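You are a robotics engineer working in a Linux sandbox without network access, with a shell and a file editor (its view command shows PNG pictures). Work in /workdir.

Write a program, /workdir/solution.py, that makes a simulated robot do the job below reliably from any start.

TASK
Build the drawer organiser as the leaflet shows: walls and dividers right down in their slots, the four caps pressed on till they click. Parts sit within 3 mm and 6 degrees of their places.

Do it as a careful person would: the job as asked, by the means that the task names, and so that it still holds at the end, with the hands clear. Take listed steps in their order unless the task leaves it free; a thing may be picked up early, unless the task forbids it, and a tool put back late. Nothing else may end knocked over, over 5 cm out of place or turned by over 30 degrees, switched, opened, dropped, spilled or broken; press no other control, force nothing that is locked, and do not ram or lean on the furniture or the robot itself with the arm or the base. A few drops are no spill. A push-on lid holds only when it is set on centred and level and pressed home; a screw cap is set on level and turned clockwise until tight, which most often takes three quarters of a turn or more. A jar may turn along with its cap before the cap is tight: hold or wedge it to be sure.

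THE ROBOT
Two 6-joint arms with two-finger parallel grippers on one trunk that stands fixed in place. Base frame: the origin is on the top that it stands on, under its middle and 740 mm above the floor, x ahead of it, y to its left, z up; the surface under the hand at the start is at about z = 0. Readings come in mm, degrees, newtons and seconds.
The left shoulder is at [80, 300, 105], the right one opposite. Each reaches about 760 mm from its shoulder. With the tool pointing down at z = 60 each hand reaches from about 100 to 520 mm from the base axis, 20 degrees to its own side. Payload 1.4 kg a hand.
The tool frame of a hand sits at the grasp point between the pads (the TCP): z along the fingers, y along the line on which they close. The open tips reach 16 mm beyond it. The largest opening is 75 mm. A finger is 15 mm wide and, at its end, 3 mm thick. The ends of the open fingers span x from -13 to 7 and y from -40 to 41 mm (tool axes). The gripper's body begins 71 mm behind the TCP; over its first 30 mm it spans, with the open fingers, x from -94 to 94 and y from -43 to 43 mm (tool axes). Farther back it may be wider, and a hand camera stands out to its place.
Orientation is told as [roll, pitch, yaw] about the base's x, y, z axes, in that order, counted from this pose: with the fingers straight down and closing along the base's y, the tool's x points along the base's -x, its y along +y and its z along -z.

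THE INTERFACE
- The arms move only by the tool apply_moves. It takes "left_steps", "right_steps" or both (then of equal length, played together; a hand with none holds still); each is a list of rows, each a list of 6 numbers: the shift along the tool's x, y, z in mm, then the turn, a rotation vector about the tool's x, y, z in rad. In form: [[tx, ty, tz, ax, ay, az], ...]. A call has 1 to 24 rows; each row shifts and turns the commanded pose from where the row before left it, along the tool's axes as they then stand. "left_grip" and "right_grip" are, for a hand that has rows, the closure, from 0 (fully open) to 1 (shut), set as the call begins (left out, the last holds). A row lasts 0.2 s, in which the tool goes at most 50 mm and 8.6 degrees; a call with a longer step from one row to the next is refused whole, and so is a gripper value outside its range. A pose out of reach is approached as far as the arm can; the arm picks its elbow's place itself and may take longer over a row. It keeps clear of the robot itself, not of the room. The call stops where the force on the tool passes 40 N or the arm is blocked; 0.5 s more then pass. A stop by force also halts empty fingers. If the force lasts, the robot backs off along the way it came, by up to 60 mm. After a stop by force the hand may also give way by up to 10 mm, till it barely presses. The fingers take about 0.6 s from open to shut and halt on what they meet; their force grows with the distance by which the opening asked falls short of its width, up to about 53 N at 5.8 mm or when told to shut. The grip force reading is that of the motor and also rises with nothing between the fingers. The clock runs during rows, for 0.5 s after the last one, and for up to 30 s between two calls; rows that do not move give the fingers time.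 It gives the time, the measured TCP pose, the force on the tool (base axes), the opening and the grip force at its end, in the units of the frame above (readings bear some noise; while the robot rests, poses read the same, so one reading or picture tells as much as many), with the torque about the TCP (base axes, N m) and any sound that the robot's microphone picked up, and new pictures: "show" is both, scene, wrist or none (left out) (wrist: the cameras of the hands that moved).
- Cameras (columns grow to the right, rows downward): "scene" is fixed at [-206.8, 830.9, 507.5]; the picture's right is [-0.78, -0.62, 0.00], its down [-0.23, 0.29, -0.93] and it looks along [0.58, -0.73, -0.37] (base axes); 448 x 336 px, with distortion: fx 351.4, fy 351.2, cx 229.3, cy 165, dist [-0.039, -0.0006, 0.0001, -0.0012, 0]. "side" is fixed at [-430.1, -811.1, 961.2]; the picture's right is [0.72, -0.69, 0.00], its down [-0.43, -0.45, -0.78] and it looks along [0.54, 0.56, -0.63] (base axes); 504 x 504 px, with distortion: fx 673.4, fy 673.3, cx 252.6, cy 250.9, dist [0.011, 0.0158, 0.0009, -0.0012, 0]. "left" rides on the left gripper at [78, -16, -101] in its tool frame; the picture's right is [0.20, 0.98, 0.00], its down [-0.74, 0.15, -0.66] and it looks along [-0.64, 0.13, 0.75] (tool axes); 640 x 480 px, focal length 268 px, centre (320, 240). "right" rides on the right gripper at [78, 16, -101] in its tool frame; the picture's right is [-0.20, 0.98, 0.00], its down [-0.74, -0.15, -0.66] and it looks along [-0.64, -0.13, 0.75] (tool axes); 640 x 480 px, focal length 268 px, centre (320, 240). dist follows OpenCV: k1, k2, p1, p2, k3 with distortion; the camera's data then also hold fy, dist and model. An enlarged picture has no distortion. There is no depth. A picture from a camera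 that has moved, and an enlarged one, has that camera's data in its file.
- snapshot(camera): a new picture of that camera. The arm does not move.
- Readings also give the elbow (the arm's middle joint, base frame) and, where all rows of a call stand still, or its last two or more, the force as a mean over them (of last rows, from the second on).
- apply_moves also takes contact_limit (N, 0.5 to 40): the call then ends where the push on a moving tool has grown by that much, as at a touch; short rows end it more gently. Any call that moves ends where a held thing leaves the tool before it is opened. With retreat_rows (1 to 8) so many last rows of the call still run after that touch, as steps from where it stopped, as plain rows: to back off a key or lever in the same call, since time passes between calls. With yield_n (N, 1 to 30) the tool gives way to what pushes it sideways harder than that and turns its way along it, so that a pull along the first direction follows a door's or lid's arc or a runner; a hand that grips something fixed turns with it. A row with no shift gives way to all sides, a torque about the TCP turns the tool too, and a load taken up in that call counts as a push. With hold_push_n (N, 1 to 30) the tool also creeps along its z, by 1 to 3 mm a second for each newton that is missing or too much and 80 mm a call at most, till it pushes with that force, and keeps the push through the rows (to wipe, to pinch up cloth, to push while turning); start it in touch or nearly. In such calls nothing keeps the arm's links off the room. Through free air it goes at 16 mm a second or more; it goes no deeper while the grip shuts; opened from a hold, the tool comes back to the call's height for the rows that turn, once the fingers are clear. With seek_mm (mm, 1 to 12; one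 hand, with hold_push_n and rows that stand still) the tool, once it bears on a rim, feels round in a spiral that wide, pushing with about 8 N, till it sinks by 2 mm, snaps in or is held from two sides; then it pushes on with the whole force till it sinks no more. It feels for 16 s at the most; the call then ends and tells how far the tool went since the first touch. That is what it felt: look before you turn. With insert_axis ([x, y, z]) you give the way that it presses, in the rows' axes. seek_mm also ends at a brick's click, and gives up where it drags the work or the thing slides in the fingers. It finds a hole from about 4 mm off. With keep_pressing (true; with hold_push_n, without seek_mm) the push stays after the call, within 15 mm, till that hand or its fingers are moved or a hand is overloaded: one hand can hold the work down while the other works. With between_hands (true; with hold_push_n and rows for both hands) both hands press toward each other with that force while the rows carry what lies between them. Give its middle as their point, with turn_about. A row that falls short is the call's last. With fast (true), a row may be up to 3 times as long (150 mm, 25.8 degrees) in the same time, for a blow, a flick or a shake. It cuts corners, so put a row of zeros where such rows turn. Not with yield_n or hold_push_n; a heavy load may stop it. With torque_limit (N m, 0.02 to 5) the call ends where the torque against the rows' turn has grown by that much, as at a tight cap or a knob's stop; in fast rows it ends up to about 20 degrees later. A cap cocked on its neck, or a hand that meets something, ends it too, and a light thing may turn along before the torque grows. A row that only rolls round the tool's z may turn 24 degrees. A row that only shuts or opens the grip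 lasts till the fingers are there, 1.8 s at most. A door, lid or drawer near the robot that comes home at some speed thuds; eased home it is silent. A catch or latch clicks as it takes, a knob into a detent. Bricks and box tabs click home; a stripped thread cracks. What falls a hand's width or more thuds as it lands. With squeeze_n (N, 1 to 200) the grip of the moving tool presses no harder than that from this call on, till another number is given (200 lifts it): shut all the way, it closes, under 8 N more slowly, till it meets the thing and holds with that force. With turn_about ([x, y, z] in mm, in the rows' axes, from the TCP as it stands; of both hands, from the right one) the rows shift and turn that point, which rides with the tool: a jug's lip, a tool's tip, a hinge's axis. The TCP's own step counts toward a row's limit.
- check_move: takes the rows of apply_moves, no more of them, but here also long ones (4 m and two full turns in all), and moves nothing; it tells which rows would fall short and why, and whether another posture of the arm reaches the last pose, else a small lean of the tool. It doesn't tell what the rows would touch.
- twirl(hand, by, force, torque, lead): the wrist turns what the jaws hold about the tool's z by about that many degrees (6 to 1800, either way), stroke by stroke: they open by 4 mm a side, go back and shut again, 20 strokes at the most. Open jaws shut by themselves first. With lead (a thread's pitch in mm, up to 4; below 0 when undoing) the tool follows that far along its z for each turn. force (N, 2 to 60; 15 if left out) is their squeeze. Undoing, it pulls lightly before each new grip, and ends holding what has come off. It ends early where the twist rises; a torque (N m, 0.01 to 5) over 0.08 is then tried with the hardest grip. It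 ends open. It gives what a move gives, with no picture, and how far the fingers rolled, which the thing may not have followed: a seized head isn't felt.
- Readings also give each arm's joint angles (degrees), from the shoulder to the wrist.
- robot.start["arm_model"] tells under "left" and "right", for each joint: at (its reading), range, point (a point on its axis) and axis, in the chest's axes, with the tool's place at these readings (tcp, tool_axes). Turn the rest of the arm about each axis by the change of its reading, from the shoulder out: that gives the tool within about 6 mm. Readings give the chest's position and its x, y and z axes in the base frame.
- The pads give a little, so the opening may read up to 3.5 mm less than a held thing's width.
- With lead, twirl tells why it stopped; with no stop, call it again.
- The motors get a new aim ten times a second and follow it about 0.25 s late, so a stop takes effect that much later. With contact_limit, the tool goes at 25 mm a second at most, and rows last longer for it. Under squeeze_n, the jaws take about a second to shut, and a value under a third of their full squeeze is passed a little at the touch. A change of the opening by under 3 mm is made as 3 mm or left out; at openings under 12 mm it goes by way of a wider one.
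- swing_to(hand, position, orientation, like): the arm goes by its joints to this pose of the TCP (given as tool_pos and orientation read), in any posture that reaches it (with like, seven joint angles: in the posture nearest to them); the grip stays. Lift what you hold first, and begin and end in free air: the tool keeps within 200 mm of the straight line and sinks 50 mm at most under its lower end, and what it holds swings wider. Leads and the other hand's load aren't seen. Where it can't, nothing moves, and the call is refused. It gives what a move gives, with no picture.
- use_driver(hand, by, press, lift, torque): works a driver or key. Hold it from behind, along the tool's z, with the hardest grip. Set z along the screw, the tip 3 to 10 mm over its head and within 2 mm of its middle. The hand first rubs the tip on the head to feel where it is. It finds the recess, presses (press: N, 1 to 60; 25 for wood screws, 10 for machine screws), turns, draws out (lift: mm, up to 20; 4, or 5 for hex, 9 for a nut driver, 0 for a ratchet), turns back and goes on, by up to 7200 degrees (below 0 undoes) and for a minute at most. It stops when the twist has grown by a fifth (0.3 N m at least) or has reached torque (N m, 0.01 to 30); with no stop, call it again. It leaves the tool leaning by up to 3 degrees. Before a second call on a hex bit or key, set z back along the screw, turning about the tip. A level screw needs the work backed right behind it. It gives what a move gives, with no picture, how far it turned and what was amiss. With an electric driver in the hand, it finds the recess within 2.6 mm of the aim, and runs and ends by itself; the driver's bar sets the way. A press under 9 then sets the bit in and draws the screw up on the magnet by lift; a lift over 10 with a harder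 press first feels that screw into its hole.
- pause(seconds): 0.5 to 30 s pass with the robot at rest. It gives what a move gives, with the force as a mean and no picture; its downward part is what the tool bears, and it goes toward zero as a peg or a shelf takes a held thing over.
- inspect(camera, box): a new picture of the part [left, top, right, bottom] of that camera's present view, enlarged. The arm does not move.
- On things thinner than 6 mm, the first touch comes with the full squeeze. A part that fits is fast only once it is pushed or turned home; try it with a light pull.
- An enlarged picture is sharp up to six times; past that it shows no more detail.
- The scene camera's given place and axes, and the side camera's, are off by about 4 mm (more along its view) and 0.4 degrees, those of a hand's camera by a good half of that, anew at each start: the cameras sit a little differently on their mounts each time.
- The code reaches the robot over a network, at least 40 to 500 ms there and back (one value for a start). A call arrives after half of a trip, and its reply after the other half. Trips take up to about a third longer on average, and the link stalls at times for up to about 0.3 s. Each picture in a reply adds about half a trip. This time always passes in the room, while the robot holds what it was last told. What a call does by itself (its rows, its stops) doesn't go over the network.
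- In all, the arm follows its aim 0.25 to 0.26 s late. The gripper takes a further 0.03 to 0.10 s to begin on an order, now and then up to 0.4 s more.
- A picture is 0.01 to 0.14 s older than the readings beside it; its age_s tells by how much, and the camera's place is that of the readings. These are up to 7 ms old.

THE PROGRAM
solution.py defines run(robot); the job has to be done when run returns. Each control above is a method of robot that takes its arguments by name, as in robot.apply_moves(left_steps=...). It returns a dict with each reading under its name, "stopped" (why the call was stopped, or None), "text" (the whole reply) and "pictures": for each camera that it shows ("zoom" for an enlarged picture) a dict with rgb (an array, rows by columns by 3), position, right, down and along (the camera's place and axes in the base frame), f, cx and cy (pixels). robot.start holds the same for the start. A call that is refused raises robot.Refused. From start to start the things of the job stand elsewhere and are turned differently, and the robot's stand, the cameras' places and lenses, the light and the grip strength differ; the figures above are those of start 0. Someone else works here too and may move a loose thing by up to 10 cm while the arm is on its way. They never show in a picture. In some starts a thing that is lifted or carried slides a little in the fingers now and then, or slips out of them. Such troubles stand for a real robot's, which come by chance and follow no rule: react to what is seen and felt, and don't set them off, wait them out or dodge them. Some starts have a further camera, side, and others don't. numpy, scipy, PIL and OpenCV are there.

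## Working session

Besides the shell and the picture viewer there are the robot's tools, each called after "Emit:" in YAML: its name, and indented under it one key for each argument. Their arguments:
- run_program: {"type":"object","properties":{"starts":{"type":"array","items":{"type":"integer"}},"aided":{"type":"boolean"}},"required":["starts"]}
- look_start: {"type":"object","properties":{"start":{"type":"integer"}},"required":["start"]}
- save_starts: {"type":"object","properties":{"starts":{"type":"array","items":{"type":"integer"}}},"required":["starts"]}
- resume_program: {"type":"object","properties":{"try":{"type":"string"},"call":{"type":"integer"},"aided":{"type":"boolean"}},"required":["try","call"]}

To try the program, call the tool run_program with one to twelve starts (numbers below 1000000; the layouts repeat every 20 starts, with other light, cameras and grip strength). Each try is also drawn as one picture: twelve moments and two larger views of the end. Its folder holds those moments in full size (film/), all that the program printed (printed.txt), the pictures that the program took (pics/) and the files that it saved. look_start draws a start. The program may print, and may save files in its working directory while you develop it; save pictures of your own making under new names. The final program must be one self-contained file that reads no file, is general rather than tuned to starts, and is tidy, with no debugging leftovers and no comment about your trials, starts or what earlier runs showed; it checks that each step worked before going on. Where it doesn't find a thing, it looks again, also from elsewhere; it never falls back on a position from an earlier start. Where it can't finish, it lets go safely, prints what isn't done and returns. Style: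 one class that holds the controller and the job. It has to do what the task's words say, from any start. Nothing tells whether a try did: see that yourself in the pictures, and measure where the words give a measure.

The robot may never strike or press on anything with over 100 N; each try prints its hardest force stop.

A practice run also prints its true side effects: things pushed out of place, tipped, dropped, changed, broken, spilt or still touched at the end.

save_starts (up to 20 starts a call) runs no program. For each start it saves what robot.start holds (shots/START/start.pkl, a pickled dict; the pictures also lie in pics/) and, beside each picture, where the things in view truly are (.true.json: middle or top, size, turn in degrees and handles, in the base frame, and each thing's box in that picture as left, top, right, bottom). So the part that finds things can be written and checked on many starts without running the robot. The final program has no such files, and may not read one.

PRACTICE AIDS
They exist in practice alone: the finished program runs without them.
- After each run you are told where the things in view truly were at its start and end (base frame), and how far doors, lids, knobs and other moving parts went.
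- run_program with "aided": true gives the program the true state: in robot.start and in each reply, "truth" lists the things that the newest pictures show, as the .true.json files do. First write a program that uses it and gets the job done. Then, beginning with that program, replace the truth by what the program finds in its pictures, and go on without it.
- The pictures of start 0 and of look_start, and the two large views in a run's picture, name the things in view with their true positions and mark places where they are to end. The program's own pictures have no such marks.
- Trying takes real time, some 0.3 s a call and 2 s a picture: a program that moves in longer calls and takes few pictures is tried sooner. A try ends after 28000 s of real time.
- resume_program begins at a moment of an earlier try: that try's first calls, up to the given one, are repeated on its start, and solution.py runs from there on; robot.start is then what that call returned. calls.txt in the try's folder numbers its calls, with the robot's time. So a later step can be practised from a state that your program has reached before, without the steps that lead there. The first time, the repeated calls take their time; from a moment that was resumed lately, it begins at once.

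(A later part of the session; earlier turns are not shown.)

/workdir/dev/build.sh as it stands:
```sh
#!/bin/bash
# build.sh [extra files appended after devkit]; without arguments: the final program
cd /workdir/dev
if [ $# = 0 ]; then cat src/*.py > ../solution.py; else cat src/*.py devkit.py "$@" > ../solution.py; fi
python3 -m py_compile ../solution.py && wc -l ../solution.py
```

```bash
cd /workdir/dev; cat src/h_plan.py src/i_insert.py
```

```text
    # -----------------------------------------------------------------------------------------
    # Planning the grips

    def leeway(self, hand, tools):
        """By how many degrees the joints keep within their ranges at these tool poses."""
        offsets = self.state[self.arms[hand].slots][OFFSET]
        return joint_room(solve_joints(hand, inverse(self.foot(hand)) @ tools) - offsets)

    def effort(self, hand, kind, poses, grasps, room, rise, care=1.0):
        """What each grasp costs with the part in each pose, from which it is to rise that far.
        Grasps without room to come, grip and go cost infinitely much."""
        tools = (poses[:, None] @ grasps).reshape(-1, 4, 4)
        width = np.tile(widths(kind, grasps), len(poses))
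        index = np.flatnonzero(tools[:, 2, 2] < .1)
        tools, width = tools[index], width[index]
        leeway, gap = np.full((2, len(index)), 40.0)
        for step in (EYE, shift(z=rise), pose(position=STAND_OFF * way_out(tools))):
            keep = leeway > 6 * care
            leeway[keep] = np.minimum(leeway[keep], self.leeway(hand, (step @ tools)[keep]))
        for size, (back, spare) in product(np.unique(width), ((0, 0), (0, 10), (10, 10), (22, 10), (38, 10))):
            keep = (leeway > 6 * care) & (gap > 1.8 * care) & (width == size)
            away = pose(position=back * way_out(tools[keep])) @ tools[keep]
            gap[keep] = np.minimum(gap[keep], clearance(room, away, hand_spheres(hand, size + spare), enough=12))
        tilt = np.degrees(np.arccos(np.clip(-tools[:, 2, 2], -1, 1)))
        cost = np.full(len(poses) * len(grasps), np.inf)
        cost[index] = np.where((leeway > 6 * care) & (gap > 1.8 * care),
                               (tilt / 45) ** 2 + 6 / np.maximum(leeway, 1) + 3 / np.maximum(gap, .5), np.inf)
        return cost.reshape(len(poses), len(grasps))

    def seat_effort(self, hand, kind, place, grasps, room, care=1.0):
        """The same for putting the part in, each way round that it fits."""
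        seats = self.bottom() @ place @ ALIKE[kind] @ shift(z=4 * (kind == "cap"))
        return 1.5 * self.effort(hand, kind, seats, grasps, room, MOUTHS[kind][0] + 14, care)

    def resting_poses(self, kind, room, count=70):
        """Poses in which the part can stand free on the table or on the bare bottom."""
        draw = self.random.uniform
        poses = np.vstack([shift(draw(170, 560, 600), draw(-330, 330, 600)),
                           self.bottom() @ shift(draw(-95, 95, 60), draw(-60, 60, 60), 12)])
        poses = self.random.permutation(poses @ turn("z", draw(-180, 180, len(poses))))
        ends = FEET[kind][:, 0]
        space = np.array([(x, 0, 28, 25) for x in np.linspace(ends[0], ends[-1], 7)])
        return poses[clearance(room, poses, space, False) > 2][:count] @ shift(z=-FEET[kind][0, 2])

    def plan(self, part, place, care=1.0):
        """The cheapest way to get a part to its place: a hand, its grasp, and that hand's next move."""
        kind, room, grasps = part.kind, self.room(part), GRASPS[part.kind]
        holder = [hand for hand, arm in self.arms.items() if arm.part is part]
        if holder:
            starts, care = [(holder[0], inverse(part.hold)[None], np.zeros(1))], .3
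        else:
            starts = []
            for hand in SIDE:
                cost = self.effort(hand, kind, part.pose[None], grasps.poses, room, STAND_OFF, care)[0]
                cost += grasps.cost + self.random.uniform(0, 2, len(cost)) * part.failures
                if np.isfinite(cost).any():
                    starts.append((hand, grasps.poses[np.isfinite(cost)], cost[np.isfinite(cost)]))
        plans = [Record(cost=np.inf, move=None)]

        def offer(move, hand, holds, costs, goals):
            goal, hold = np.unravel_index(costs.argmin(), costs.shape)
            plans.append(Record(cost=costs[goal, hold], move=move, hand=hand, grasp=holds[hold], goal=goals[goal]))

        def cheapest():
            return min(plans, key=lambda plan: plan.cost)

        for hand, holds, costs in starts:
            offer("put", hand, holds, costs + self.seat_effort(hand, kind, place, holds, room, care)
                  + 3 * part.failures * bool(holder), place @ ALIKE[kind])
        if not starts or cheapest().cost < SET_DOWN + (2 if holder else 5):
            return cheapest()
        remain = {hand: grasps.cost + self.seat_effort(hand, kind, place, grasps.poses, room).min(0)
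                  for hand in SIDE}
        rests = self.resting_poses(kind, room)
        if kind in SMALL and len(rests):
            at_rest = {hand: self.effort(hand, kind, rests, grasps.poses, room, STAND_OFF) for hand in SIDE}
            onward = SET_DOWN + np.min([(at_rest[hand] + np.minimum(remain[hand], DETOUR)).min(1)
                                        for hand in SIDE], 0)[:, None]
            for hand, holds, costs in starts:
                offer("set down", hand, holds,
                      costs + self.effort(hand, kind, rests, holds, room, 25, care) + onward, rests)
            remain = {hand: np.minimum(remain[hand], grasps.cost + (at_rest[hand] + onward).min(0))
                      for hand in SIDE}
        if cheapest().cost > HANDOVER + (3 if holder else 6):
            plans += [self.plan_handover(kind, *start, remain[OTHER[start[0]]], room) for start in starts]
        if not np.isfinite(cheapest().cost) and np.isfinite(list(remain.values())).any():
            # No one handover will do: pass it over for a good grip, to be passed back.
            remain = np.where(grasps.cost < 1, DETOUR + grasps.cost, np.inf)
            plans += [self.plan_handover(kind, *start, remain, room) for start in starts]
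        return cheapest()

    def plan_handover(self, kind, giver, holds, costs, remain, room):
        """The cheapest way to pass the part to the other hand, for each grasp of which remain is left."""
        taker, grasps, best = OTHER[giver], GRASPS[kind].poses, Record(cost=np.inf, move=None)
        first, second = (index.ravel() for index in np.meshgrid(
            np.argsort(costs)[:24], np.flatnonzero(np.isfinite(remain))))
        across = inverse(holds[first]) @ grasps[second]
        gap = np.where(across[:, 2, 2] < .75, 15.0, 0)
        for size, other in set(zip(widths(kind, holds[first]), widths(kind, grasps[second]))):
            pairs = (widths(kind, holds[first]) == size) & (widths(kind, grasps[second]) == other)
            for back, (gives, takes) in [(0, (0, 0)), *product((0, 8, 20), ((0, 1), (1, 0)))]:
                keep = pairs & (gap > 2.5)
                moved = shift(z=back * gives) @ across[keep] @ shift(z=-back * takes)
                gap[keep] = np.minimum(gap[keep], sphere_gaps(hand_spheres(giver, size + 12 * gives), moved,
                                                              hand_spheres(taker, other + 12 * takes)))
        pair_cost = np.where(gap > 2.5, HANDOVER + costs[first] + remain[second] + 10 / np.maximum(gap, 1), np.inf)
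        pairs = np.flatnonzero(np.isfinite(pair_cost))
        if not len(pairs):
            return best
        tools = pose(Rotation.random(9000, random_state=self.random).as_matrix(),
                     self.random.uniform((240, -130, 120), (470, 130, 260), (9000, 3)))
        tools, ease = self.in_the_air(giver, tools, room)
        for pair in pairs[np.argsort(pair_cost[pairs] + self.random.uniform(0, 1, len(pairs)))[:60]]:
            if pair_cost[pair] < best.cost:
                takers, cost = self.in_the_air(taker, tools @ across[pair], room, ease)
                part = carry(takers @ inverse(grasps[second[pair]]), SHAPES[kind].points[::4])
                cost = np.where(part[..., 2].min(1) > CLUTTER + 20, cost + pair_cost[pair], np.inf)
                if len(cost) and cost.min() < best.cost:
                    best = Record(cost=cost.min(), move="hand over", hand=giver, grasp=holds[first[pair]],
                                  goal=takers[cost.argmin()] @ inverse(grasps[second[pair]]),
                                  next_grasp=grasps[second[pair]], gap=gap[pair])
        return best

    def in_the_air(self, hand, tools, room, cost=0):
        """Those tool poses that suit a handover, and cost with theirs added."""
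        back = tools @ shift(z=-STAND_OFF)
        leeway = np.minimum(self.leeway(hand, tools), self.leeway(hand, back))
        keep, spheres = leeway > 8, hand_spheres(hand, 40)
        keep[keep] = clearance(make_room([]), tools[keep], spheres, enough=200) > CLUTTER + 15
        keep[keep] = clearance(room, back[keep], spheres) > 20
        return tools[keep], (cost + 12 / np.maximum(leeway, 1) + tools[:, 2, 3] / 500)[keep]

    # -----------------------------------------------------------------------------------------
    # Putting a held part in its place

    def feet(self, hand, place):
        """How far the held part's feet are from their seats, in the place's axes."""
        part = self.arms[hand].part
        now = inverse(self.bottom() @ place) @ self.tool(hand) @ part.hold
        return carry(now, FEET[part.kind]) - FEET[part.kind]

    def enter(self, hand, place, height, aside):
        """Tries once to get past the mouth at this height; walls lean in with one edge first."""
        part = self.arms[hand].part
        mouth = self.bottom() @ place @ shift(*aside, height)
        feet, back = carry(part.hold, FEET[part.kind]), inverse(part.hold)
        leaning = "wall" in part.kind and height == MOUTHS[part.kind][0]
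        if leaning:
            def at(side, degrees, ahead, z):
                return (mouth @ shift(0, side * (3 + ahead), z) @ turn("x", -side * degrees)
                        @ shift(y=-3 * side) @ back)

            side = max((1, -1), key=lambda side: joint_room(self.joints_for(hand, at(side, LEAN, 0, 0))))
            over = at(side, LEAN, -2.5, 4)
            stages = [(at(side, LEAN, -2.5, -5), 0, 4), (at(side, LEAN, 3, -6), 0, 4),
                      (at(side, 0, 3, -7), 0, 5), (at(side, 0, 0, -12), 0, 3)]
        else:
            over = shift(z=3.5) @ mouth @ back
            stages = [(shift(z=-2) @ mouth @ back, 0, 3), (shift(z=-10) @ mouth @ back, 0, 3)]
        if not self.line(hand, shift(z=1) @ over, pace=6):
            return False
        self.settle(hand, over, feet, 1 if leaning else .6)
        say("over", self.feet(hand, place))
        self.press(hand, stages, feet.mean(0))
        say("in", self.robot.n, self.feet(hand, place))
        return self.feet(hand, place)[:, 2].max() < height - (4.5 if part.kind in SMALL else 6.5)

    def lower(self, hand, place, goal):
        """Lowers the part in its slot step by step; returns whether it got down to this height."""
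        part = self.arms[hand].part
        seat, point = self.bottom() @ place, carry(part.hold, FEET[part.kind]).mean(0)
        lowest, stuck = np.inf, 0
        while stuck < 2:
            feet = self.feet(hand, place)
            say("lower", self.robot.n, feet, stuck)
            if feet[:, 2].max() < goal + 3.5:
                return True
            if np.abs(feet[:, :2]).max() > 6 or np.ptp(feet[:, 2]) > 7:
                return False
            height = feet[:, 2].mean()
            stuck, lowest = (0, height) if height < lowest - 4.5 else (stuck + 1, lowest)
            step = seat @ shift(z=max(height - 11, goal or -4))
            if not self.press(hand, [(step @ inverse(part.hold), 0, 4)], point):
                return False
        return False

    def insert(self, hand, place, attempt):
        """Takes the held part through each mouth down to its seat; returns whether it is there."""
        mouths = MOUTHS[self.arms[hand].part.kind]
        for height, below in zip(mouths, (*mouths[1:], None)):
            for aside in np.roll(DITHER, -3 * attempt, 0)[:3 if height < mouths[0] else 2]:
                if self.enter(hand, place, height, aside):
                    break
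            else:
                return False
            if not self.lower(hand, place, below + 6 if below else 0):
                return False
        return True
```

```bash
cd /workdir/dev; sed -n 1,300p src/j_job.py
```

```text
    # -----------------------------------------------------------------------------------------
    # Gripping and letting go

    def holding(self, hand):
        """Whether the hand still has its part; one that it has lost is marked so."""
        arm, part = self.arms[hand], self.arms[hand].part
        if part and abs(arm.opening + .9 - widths(part.kind, inverse(part.hold))) > 2.5:
            say("LOST", part.kind, float(arm.opening), middle_of(part.shape, self.whereabouts(part)))
            part.pose, part.state, part.sought = self.whereabouts(part), "lost", False
            arm.part, self.shaken = None, True
            self.line(hand, shift(z=STAND_OFF) @ self.tool(hand), pace=7)
        return arm.part is not None

    def grip(self, hand, part, grasp):
        """Closes the hand on a loose part, or on one in the other hand; returns whether it has it."""
        arm, width, loose = self.arms[hand], widths(part.kind, grasp), part.state == "loose"
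        expected = self.whereabouts(part)
        goal = expected @ grasp
        way = way_out(goal) if loose else -goal[:3, 2]
        back = pose(position=np.outer((0, 10, 22, STAND_OFF), way)) @ goal
        opening = next((width + spare for spare in (20, 15) if loose and clearance(
            self.room(part), back, hand_spheres(hand, width + spare), False).min() > 4), width + 11)
        if not self.travel(hand, self.joints_for(hand, back[-1]), opening):
            return False
        if not loose and not self.holding(OTHER[hand]):
            return False
        if not self.sight(hand, part) and not part.failures:
            part.sure = False
            return False
        if apart(part.shape, part.pose, expected) > 7:
            return False
        goal, tip = part.pose @ grasp, np.array([[0, 0, 12]])
        if self.line(hand, shift(*way * 16) @ goal, pace=10):
            self.settle(hand, shift(*way * 16) @ goal, tip, 2, 3)
            if self.line(hand, goal, pace=6):
                self.settle(hand, goal, tip, 1, .8)
                say("grip miss", self.miss(hand, goal, tip))
                self.send(hand, still=6, opening=0)
        say("width", float(arm.opening))
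        if abs(arm.opening + .9 - width) > 1:
            self.send(hand, still=3, opening=opening)
            self.line(hand, shift(*way * STAND_OFF) @ self.tool(hand), pace=8)
            part.sure = False
            return False
        part.hold = squared(inverse(self.tool(hand)) @ part.pose, part.shape)
        arm.part, part.state, part.checked = part, "held", False
        return True

    def let_go(self, hand, hold, way=np.array([0, 0, 1])):
        """Takes the strain off the joints, opens a little and draws back until the part is left behind."""
        arm, part = self.arms[hand], self.arms[hand].part
        self.send_joints(hand, [arm.joints])
        self.send(hand, still=3, opening=widths(part.kind, inverse(hold)) + 12)
        arm.part, tool = None, self.tool(hand)
        goals = pose(position=np.outer(np.arange(STAND_OFF, 80, 6), way)) @ tool
        gaps = clearance(make_room([(part.shape, tool @ hold)]), goals, hand_spheres(hand, 0), False, 10)
        self.line(hand, goals[gaps.argmax()], pace=7, still=1)

    def pick_up(self, hand, part, grasp):
        if not self.grip(hand, part, grasp):
            return False
        points, rise = carry(part.pose, part.shape.points), STAND_OFF
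        if self.over_bottom(points.mean(0)) and part.kind != "post":
            rise = max(rise, CLUTTER - points[:, 2].min())
        self.line(hand, shift(z=rise) @ self.tool(hand), pace=7, still=1)
        return True

    def bring(self, hand, T, spare=0):
        """Carries the held part to this pose, or up to spare higher; returns whether it got there."""
        goal = T @ inverse(self.arms[hand].part.hold)
        goal = shift(z=spare * (self.leeway(hand, shift(z=spare) @ goal) > 3)) @ goal
        arrived = self.travel(hand, self.joints_for(hand, goal))
        return self.holding(hand) and arrived

    def set_down(self, hand, T):
        """Stands the held part free, to be gripped anew."""
        part = self.arms[hand].part
        if not (self.bring(hand, shift(z=20) @ T, 10) and self.check_hold(hand, self.witness(hand))):
            return False
        goal, feet = T @ inverse(part.hold), carry(part.hold, FEET[part.kind])
        if clearance(self.room(), goal[None], hand_spheres(hand, 36))[0] < 0:
            return False
        if not self.line(hand, shift(z=4) @ goal, pace=6):
            return False
        self.settle(hand, shift(z=3) @ goal, np.vstack([feet, feet + 60 * part.hold[:3, 2]]), 1.5, 1.5)
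        self.press(hand, [(shift(z=-3) @ goal, 0, 5)], feet.mean(0))
        if not self.holding(hand):
            return False
        part.pose = shift(*self.miss(hand, goal, feet).mean(0) * [1, 1, 0]) @ T
        part.state, part.sure = "loose", True
        self.let_go(hand, part.hold)
        return True

    def lay_down(self, hand):
        """Lays the held part on a free spot of the table, however it then comes to rest."""
        part, draw, spheres = self.arms[hand].part, self.random.uniform, self.bulk(hand, 50)
        tools = (shift(draw(200, 500, 6000), draw(-400, 400, 6000)) @ turn("z", draw(-180, 180, 6000))
                 @ turn("y", draw(-60, 40, 6000)) @ turn("x", draw(-60, 60, 6000)) @ DOWN)
        tools = shift(z=1 - clearance(make_room([]), tools, spheres, enough=200)) @ tools
        tools = tools[np.minimum(self.leeway(hand, tools), self.leeway(hand, shift(z=40) @ tools)) > 6]
        cost = middle_of(part.shape, tools @ part.hold)[:, 2] - clearance(self.room(), tools, spheres, False, 60)
        for goal in tools[np.argsort(cost)[:8]]:
            if self.holding(hand) and self.travel(hand, self.joints_for(hand, shift(z=40) @ goal)):
                self.line(hand, goal, pace=6)
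                break
        if self.holding(hand):
            part.pose, part.state, part.sought = self.whereabouts(part), "lost", False
            self.let_go(hand, part.hold)

    def hand_over(self, giver, T, grasp):
        part, taker = self.arms[giver].part, OTHER[giver]
        before = part.hold
        if not self.bring(giver, T):
            return False
        if not self.check_hold(giver, False):
            self.check_hold(giver, self.witness(giver))
        if not self.holding(giver) or apart(part.shape, part.hold, before) > 3:
            return False
        if not self.grip(taker, part, grasp):
            return False
        self.let_go(giver, before, -self.tool(giver)[:3, 2])
        self.rest(giver)
        return True

    def take_aim(self, hand, careful):
        """Sees where the bottom and the held part are; returns whether both are sure."""
        if not careful and self.follow_bottom(hand) and self.check_hold(hand, False):
            return True
        witnessed = self.witness(hand)
        found = [self.follow_bottom(each) for each in [OTHER[hand]] * witnessed + [hand]]
        return any(found) and self.holding(hand) and self.check_hold(hand, witnessed)

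    def put(self, hand, place):
        """Puts the held part into its place and lets go; returns whether it went in."""
        part, snaps = self.arms[hand].part, self.snaps
        above = place @ shift(z=MOUTHS[part.kind][0] + 12)
        for attempt in range(3):
            expected = self.bottom() @ above @ inverse(part.hold)
            if not self.bring(hand, self.bottom() @ above, 4 if part.kind in SMALL else 12):
                return False
            if not self.take_aim(hand, attempt or part.failures or part.kind in SMALL):
                return False
            if apart(part.shape, self.bottom() @ above, expected @ part.hold) > 10:
                return False
            if self.insert(hand, place, attempt + 3 * part.failures) and self.holding(hand):
                self.let_go(hand, part.hold)
                self.note_placed(part, place)
                part.clicked = self.snaps > snaps
                return True
            self.shaken = True
            if not self.holding(hand):
                return False
            rise = above[2, 3] - place[2, 3] - self.feet(hand, place)[:, 2].min()
            self.send_joints(hand, [self.arms[hand].joints])
            self.line(hand, shift(z=rise) @ self.tool(hand), pace=4)
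            if not self.holding(hand):
                return False
        return False

    def note_placed(self, part, place):
        """Adds a part to the assembly or, with no place, takes it out."""
        part.state, part.place = "loose" if place is None else "placed", place
        self.assembly = joined([(SHAPES["bottom"], EYE)] + [(other.shape, other.place) for other in self.parts
                                                            if other.state == "placed"])
        self.unsettle(.5, .2)

    # -----------------------------------------------------------------------------------------
    # Working with shut fingertips

    def hover_over(self, top, way=np.zeros(3), room=None):
        """Takes a hand's shut fingertips over the point top, so that they can come down there and go
        on by way through the room. Returns the hand, its pose at top and the lowest point, or None."""
        draw = self.random.uniform
        turns = turn("z", draw(-180, 180, 4000)) @ turn("y", draw(-60, 35, 4000)) @ turn("x", draw(-30, 30, 4000)) @ DOWN
        tips = np.array([(x, y, 16) for x in (-6, 4.5) for y in (-2.5, 2.5)])
        shares = np.exp(-carry(turns, tips - tips.mean(0))[..., 2] / .6)
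        shares /= shares.sum(1, keepdims=True)
        points = shares @ tips
        vague = (shares * norm(tips - points[:, None])).sum(1)
        tools, choices = shift(*top) @ turns @ pose(position=-points), []
        for hand in SIDE:
            keep = np.min([self.leeway(hand, shift(*step) @ tools) for step in (way, way * 0, (0, 0, 18))], 0) > 6
            for share in np.linspace(0, 1, 4 if room else 1):
                keep[keep] = clearance(room if share else self.room(), shift(*share * way + [0, 0, 5]) @ tools[keep],
                                       hand_spheres(hand, 0)) > 2
            for index in np.flatnonzero(keep)[:250]:
                levers = jacobian(self.frames(hand, self.joints_for(hand, tools[index])), top)[2] / RAD / 1000
                give = 30 * np.abs(levers / STIFFNESS)
                choices.append((give.max() + .3 * norm(give) + .5 * vague[index], hand, index))
        for cost, hand, index in sorted(choices)[:3]:
            if self.travel(hand, self.joints_for(hand, shift(z=16) @ tools[index]), 0):
                say("tip", hand, float(cost), float(vague[index]))
                return hand, tools[index], points[index]
        return None

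    def push_home(self, part, spot, forces):
        """Presses on a spot of a placed part, harder and harder until it clicks."""
        before, snaps = self.bottom(), self.snaps
        part.pushes += 1
        reach = self.hover_over(carry(before @ part.place, spot[None])[0])
        if reach is None:
            return
        hand, goal, point = reach
        self.follow_bottom(hand)
        goal = self.bottom() @ inverse(before) @ goal
        if self.line(hand, shift(z=4) @ goal, pace=5):
            self.settle(hand, shift(z=4) @ goal, point[None], 1, 2)
            self.press(hand, [(goal, 3, 3)], point)
            for force in forces:
                if self.snaps > snaps or not self.press(hand, [(goal, force, 4 if force < 30 else 1)], point):
                    break
                say("push", hand, force, self.miss(hand, goal, point[None]), np.array(self.reply[hand + "_force"]))
            self.press(hand, [(goal, 0, 4)], point)
        self.line(hand, shift(z=25) @ goal, pace=6)
        part.clicked |= self.snaps > snaps

    def press_cap(self, cap):
        self.push_home(cap, np.r_[2 * DITHER[cap.pushes], 10], (18, 27, 36, 44))

    def free_ways(self, shape, T, room):
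        """Random ways along which a thing can slide without meeting anything."""
        draw, spheres = self.random.uniform, np.c_[shape.points[::3], 0 * shape.points[::3, 0]]
        ways = (turn("z", draw(0, 360, 80)) @ shift(draw(15, 48, 80)))[:, :3, 3]
        gaps = [clearance(room, pose(position=share * ways + [0, 0, 3]) @ T, spheres, False)
                for share in (0, .25, .5, .75, 1)]
        return ways[np.min(gaps, 0) > np.minimum(gaps[0] - 1, 2)]

    def slide(self, shape, T, way, room):
        """Pushes a thing along from behind; returns whether a hand could get at it."""
        middle = middle_of(shape, T)
        middle[2] = min(middle[2], carry(T, shape.points)[:, 2].min() + 8)
        behind = middle - np.outer(np.arange(220), way / norm(way))
        gaps = clearance(make_room([(shape, T)]), pose(position=behind), np.zeros((1, 4)), False)
        touch, start = (behind[np.flatnonzero(gaps < gap).max(initial=0)] for gap in (3, 13))
        reach = self.hover_over(start - [0, 0, 3], touch - start + way, room)
        if reach:
            hand, goal, point = reach[0], shift(z=3) @ reach[1], reach[2]
            say("NUDGE", shape.radius, way)
            if self.line(hand, goal, pace=5):
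                self.settle(hand, goal, point[None], 2, 1)
                self.line(hand, shift(*touch - start + way) @ goal, pace=4)
            self.line(hand, shift(*-6 * way / norm(way) + [0, 0, STAND_OFF]) @ self.tool(hand), pace=6)
        return bool(reach)

    def nudge(self, part):
        """Pushes a part that no hand can use as it lies towards a spot where one can grip it."""
        room = self.room(part)
        ways = self.free_ways(part.shape, part.pose, room)
        poses = pose(position=ways) @ part.pose
        cost = np.min([self.effort(hand, part.kind, poses, GRASPS[part.kind].poses, room, STAND_OFF)
                       for hand in SIDE], (0, 2), initial=12) + norm(poses[:, :3, 3] - [330, 0, 0]) / 15
        for index in np.argsort(cost)[:25]:
            if self.slide(part.shape, part.pose, ways[index], room):
                part.pose = poses[index]
                return

    def draw_bottom(self):
        """Slides the bottom nearer if a wall's place is at the end of the arms' reach."""
        def worst(way):
            return min(self.hardship(far[0][0], inverse(self.bottom()) @ shift(*way) @ self.bottom() @ far[0][1], False), 12)

        far = sorted(self.open_places(STEPS[1]), key=lambda item: -(self.bottom() @ item[1])[0, 3])[:1]
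        if not far or worst(np.zeros(3)) < 3:
            return
        carried = [part for part in self.parts if part.state == "loose"
                   and self.over_bottom(middle_of(part.shape, part.pose))]
        room = self.room(*carried, bottom=False)
        ways = self.free_ways(self.assembly, self.bottom(), room)
        cost = np.array([worst(way) + way[0] / 200 + norm(way) / 80 for way in ways])
        for index in np.argsort(cost)[:8]:
            if cost[index] < worst(np.zeros(3)) and self.slide(self.assembly, self.bottom(), ways[index], room):
                self.state[-3:-1] += ways[index, :2]
                self.unsettle(8, 4)
                for part in carried:
                    part.pose, part.sure = shift(*ways[index]) @ part.pose, False
                self.view_assembly()
                return

    # -----------------------------------------------------------------------------------------
    # The job

    def open_places(self, kinds):
        return [(kind, place) for kind in kinds for place in PLACES[kind] if not any(
            norm(part.place[:3, 3] - place[:3, 3]) < 1 for part in self.all_of(kind, "placed"))]

    def next_step(self):
        return next((kinds for kinds in STEPS if self.open_places(kinds)), None)

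    def hardship(self, kind, place, bottom=True):
        """What it costs the better hand to put a part into this place."""
        grasps, room = GRASPS[kind], self.room(*self.parts, bottom=bottom)
        return min((grasps.cost + self.seat_effort(hand, kind, place, grasps.poses, room)).min() for hand in SIDE)

    def choose_direction(self):
        """Turns the bottom's frame half round if the notched panels are easier to bring that way."""
        costs = []
        for _ in range(2):
            self.state[-1] += 180
            costs.append(sum(min(self.plan(self.all_of(kind, "loose")[0], place).cost, 50)
```

```bash
cd /workdir/dev; sed -n 301,450p src/j_job.py; cat devkit.py main.py
```

```text
                             for kind in ("long wall", "long divider") for place in PLACES[kind]))
        say("direction", np.array(costs))
        self.state[-1] += 180 * (costs[0] < costs[1])

    def look_again(self, kind):
        """Brings what is known of the parts of this kind up to date."""
        for part in self.all_of(kind, "loose"):
            if not part.sure and (part.failures or not any(other.sure for other in self.all_of(kind, "loose"))):
                fit = self.examine(part, part.pose)
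                part.state, part.pose = ("loose", fit.pose) if fit else ("lost", part.pose)
                part.sure, part.sought = True, False
        lost = self.all_of(kind, "lost")
        if lost and not (all(part.sought for part in lost) and self.all_of(kind, "loose")):
            below = middle_of(SHAPES[kind], lost[0].pose) * [1, 1, 0] + [0, 0, 30]
            self.find_lost(kind, self.look_round(5) + self.look_at(below, 130, count=4))
        # A part that slipped from the fingers may have fallen into its place.
        for part, (_, place) in product(self.all_of(kind, "loose"), self.open_places([kind])):
            gaps = apart(part.shape, self.bottom() @ place @ ALIKE[kind], part.pose)
            if gaps.min() < 4:
                self.note_placed(part, place @ ALIKE[kind][gaps.argmin()])

    def choose(self, kinds, parts):
        """The plan for the hardest open place that one of these parts can be brought to, or None."""
        places = sorted(self.open_places(kinds), key=lambda item: -self.hardship(*item))
        places.sort(key=lambda item: not (parts[0].state == "held" and item[1] is self.aim))
        best = Record(cost=np.inf)
        for care, (kind, place) in product((1, .3), places):
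            for part in parts:
                if part.kind == kind and best.cost > 4.5:
                    plan = self.plan(part, place, care)
                    if plan.cost < best.cost:
                        best, best.part, self.aim = plan, part, place
            if best.cost < np.inf:
                return best
        return None

    def advance(self, kinds):
        """Makes one move towards filling a place of these kinds."""
        holder = [hand for hand in SIDE if self.holding(hand)]
        for kind in () if holder else kinds:
            self.look_again(kind)
        loose = [part for kind in kinds for part in self.all_of(kind, "loose")]
        parts = [self.arms[hand].part for hand in holder] or [part for part in loose if part.sure]
        if not parts:
            return
        plan = self.choose(kinds, parts)
        if holder and (plan is None or parts[0].failures > 3):
            say("LAY DOWN", self.robot.n)
            parts[0].failures = 0
            return self.lay_down(holder[0])
        if plan is None:
            part = min(loose, key=lambda part: (part.sure, part.failures))
            if part.sure and part.failures and self.in_rack(part):
                self.draw_bottom()
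            elif part.sure and part.failures:
                self.nudge(part)
            part.sure, part.failures = False, part.failures + 1
            return
        part = plan.part
        say("PLAN", self.robot.n, part.kind, part.state, part.pose[:3, 3].round(), "->", self.aim[:2, 3], plan.hand, plan.move, float(plan.cost), clock())
        if not holder:
            done = self.pick_up(plan.hand, part, plan.grasp)
        elif plan.move == "put":
            done = self.put(plan.hand, plan.goal)
        elif plan.move == "set down":
            done = self.set_down(plan.hand, plan.goal)
        else:
            done = self.hand_over(plan.hand, plan.goal, plan.next_grasp)
        part.failures = 0 if done else part.failures + 1
        if not done:
            failed(self)
        if part.state == "placed" and part.kind == "cap" and not part.clicked:
            self.press_cap(part)

    def view_assembly(self):
        """A view of the whole assembly from each hand."""
        views = []
        for hand in [*SIDE] * 2:
            middle = self.bottom()[:3, 3] + [0, 0, 60]
            if len(views) < 2 and self.go_to_see(hand, middle, views, 1, 280):
                view = self.follow_bottom(hand)
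                if view:
                    view.seen_from = inverse(self.bottom()) @ view.pose
                    views.append(view)
        for view in views:
            view.pose = self.bottom() @ view.seen_from
        return views

    def review(self):
        """Checks that every placed part sits right down. One that doesn't is pressed, and at last
        counts as loose again. Returns whether all was well."""
        views, well, self.shaken = self.view_assembly(), True, False
        if not views:
            raise RuntimeError("the bottom was lost from sight")
        fits = [(part, self.check_seat(part, views)) for part in self.parts if part.state == "placed"]
        for part, fit in fits:
            if fit.quality < .4 or fit.heights.max() > 2:
                middle = middle_of(part.shape, self.whereabouts(part))
                fit = self.check_seat(part, self.look_at(middle, part.shape.radius + 15, count=2))
            gone, high = fit.quality < .25 and fit.count > 20, fit.heights.max() > 2.2
            if gone or high and part.pushes > 2:
                say("UNSEATED", part.kind)
                self.note_placed(part, None)
                part.pose, part.sure, part.failures, part.pushes, part.clicked = fit.pose, False, 1, 0, False
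            elif part.kind == "cap" and not part.clicked and part.pushes < 5:
                self.press_cap(part)
            elif high:
                say("HIGH", part.kind)
                foot, top = FEET[part.kind][fit.heights.argmax()], part.shape.solids[0, 1, 2]
                self.push_home(part, np.array([.7 * foot[0], 0, top + fit.heights.max()]), (8, 15))
            else:
                continue
            well = False
        return well

    def build(self):
        self.get_bearings()
        self.survey()
        self.draw_bottom()
        self.choose_direction()
        idle = 0
        while idle < PATIENCE:
            kinds, placed = self.next_step(), sum(part.state == "placed" for part in self.parts)
            if kinds:
                checkpoint(self, kinds[0][:4] + kinds[0][-4:])
                self.advance(kinds)
            elif self.review():
                return
            idle = 0 if sum(part.state == "placed" for part in self.parts) > placed else idle + 1
            empty = not any(self.holding(hand) for hand in SIDE)
            if empty and self.next_step() and (self.shaken or self.next_step() != kinds):
                self.review()
        raise RuntimeError("no progress after many tries")

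    def run(self):
        try:
            self.build()
        except RuntimeError as trouble:
            print("Stopped:", trouble)
        for hand in SIDE:
            if self.holding(hand):
                self.lay_down(hand)
        for hand in SIDE:
            self.rest(hand)
        undone = [kind for kind, _ in self.open_places(PLACES)]
        undone += ["click of a cap" for cap in self.all_of("cap", "placed") if not cap.clicked]
        print("Not done: " + ", ".join(undone) if undone else "The organiser is built.")

# ======================================= dev only
import pickle, time, os
np.set_printoptions(precision=2,suppress=True,linewidth=190); cv2.setNumThreads(1)
class Counting:
    def __init__(s,r): s.r=r; s.n=0; s.start=r.start; s.Refused=r.Refused; s.truth=r.start.get('truth'); s.log=[]
    def __getattr__(s,name):
        def f(**k):
            s.n+=1; r=getattr(s.r,name)(**k); s.truth=r.get('truth') or s.truth
            with open('log.txt','a') as o:
                hs=[h for h in SIDE if h+'_steps' in k]
                o.write('%d %s '%(s.n,name)+' '.join('%s rows %d pos %s F %s M %s w %s J %s'%(h,len(k[h+'_steps']),r[h+'_tool_pos'],r[h+'_force'],r[h+'_moment'],r[h+'_grip_width'],r[h+'_joint angles']) for h in hs)+' '+' / '.join(l for l in r['text'].split('\n') if not l.startswith(('left_','right_','chest','time','truth')))[:300]+'\n')
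            if r.get('stopped'): say('[%d] STOP'%s.n,r['stopped'])
            for l in r['text'].split('\n'):
                if 'sound' in l or 'hear' in l: say('[%d]'%s.n,l)
            return r
        return f
def canvas(v,k=1,g=.7): return cv2.resize(np.uint8(255*np.clip(v.image[...,::-1]/255.,0,1)**g),None,fx=k,fy=k,interpolation=cv2.INTER_CUBIC)
def overlay(v,pieces,col=(0,255,0),r=5):
    img=canvas(v)
    for i,(sh,T) in enumerate(pieces):
        ix=visible_edges(v,sh,T,pieces[:i]+pieces[i+1:])
        for u in project(v,carry(T,sh.points[ix]))[0]: cv2.circle(img,tuple(np.int32(u*8)),r,col,-1,cv2.LINE_AA,3)
    return img
def deg(x): return np.r_[x[:3],x[3:]/RAD]
T0=time.time(); CKS=set()
def clock(): return 't%.0f cpu%.0f'%((time.time()-T0)/60,time.process_time())
def say(*a):
    with open('say.txt','a') as o: print(*[np.round(x,1).ravel() if isinstance(x,np.ndarray) else '%.2f'%x if isinstance(x,float) else x for x in a],file=o)
MAXCALLS=1300
def checkpoint(b,name):
    if b.robot.n>MAXCALLS and name!='end': raise RuntimeError('too many calls (dev)')
    if name in CKS: return
    CKS.add(name); pickle.dump(({k:v for k,v in b.__dict__.items() if k not in('robot','reply')},b.robot.n),open(f'ck_{name}.pkl','wb')); say('checkpoint',name,b.robot.n,clock())
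def restore(b,path):
    d,n=pickle.load(open(path,'rb')); b.__dict__.update(d); b.robot.n=n
def verdict(b):
    checkpoint(b,'end'); print('failed',open('say.txt').read().count('FAILED'))
def pack(v):
    d={k:x for k,x in vars(v).items() if k not in('image','distances','gold','free','between')}
    d.update({k:cv2.imencode('.png',np.uint8(np.clip(getattr(v,k)+.5*(k=='image'),0,255)))[1] for k in('image','free','between')}); return d
def shot(b,vs,pieces,tag,prior=None,others=()):
    cv2.imwrite('o%04d_%s.jpg'%(b.robot.n,tag),np.hstack([overlay(v,pieces) for v in vs[-4:]]))
    kind=[k for k in SHAPES if SHAPES[k].radius==pieces[0][0].radius]
    if prior is not None: pickle.dump(dict(views=[pack(v) for v in vs],kind=kind[0],prior=prior,fit=pieces[0][1],others=[(s.boxes,s.solids,T) for s,T in others],truth=b.robot.truth,bottom=b.bottom(),tools={h:b.tool(h) for h in SIDE}),open('v%04d_%s.pkl'%(b.robot.n,tag),'wb'))
FAILS=[0]; MAXFAIL=9
def failed(b):
    say('FAILED',b.robot.n); FAILS[0]+=1
    if FAILS[0]>=MAXFAIL: raise RuntimeError('too many failures (dev)')
def resume(robot,path):
    b=Builder(Counting(robot)); restore(b,path)
    for p in b.parts: p.shape=SHAPES[p.kind]; p.__dict__.update({**vars(make_part(p.kind,p.pose)),**vars(p)})
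    b.racks=[(RACKS[i][0],T) for i,(_,T) in enumerate(b.racks)]; b.assembly=joined([(SHAPES['bottom'],EYE)]+[(p.shape,p.place) for p in b.parts if p.state=='placed'])
    Builder.get_bearings=Builder.survey=Builder.choose_direction=lambda s:0
    return b
def run(robot):
    b=Builder(Counting(robot))
    try: b.run()
    finally: verdict(b)
```

```bash
cd /workdir/dev; ./build.sh main.py; free -m
```

```text
2348 ../solution.py
               total        used        free      shared  buff/cache   available
Mem:            3984         358        3545          13         307        3626
Swap:              0           0           0
```

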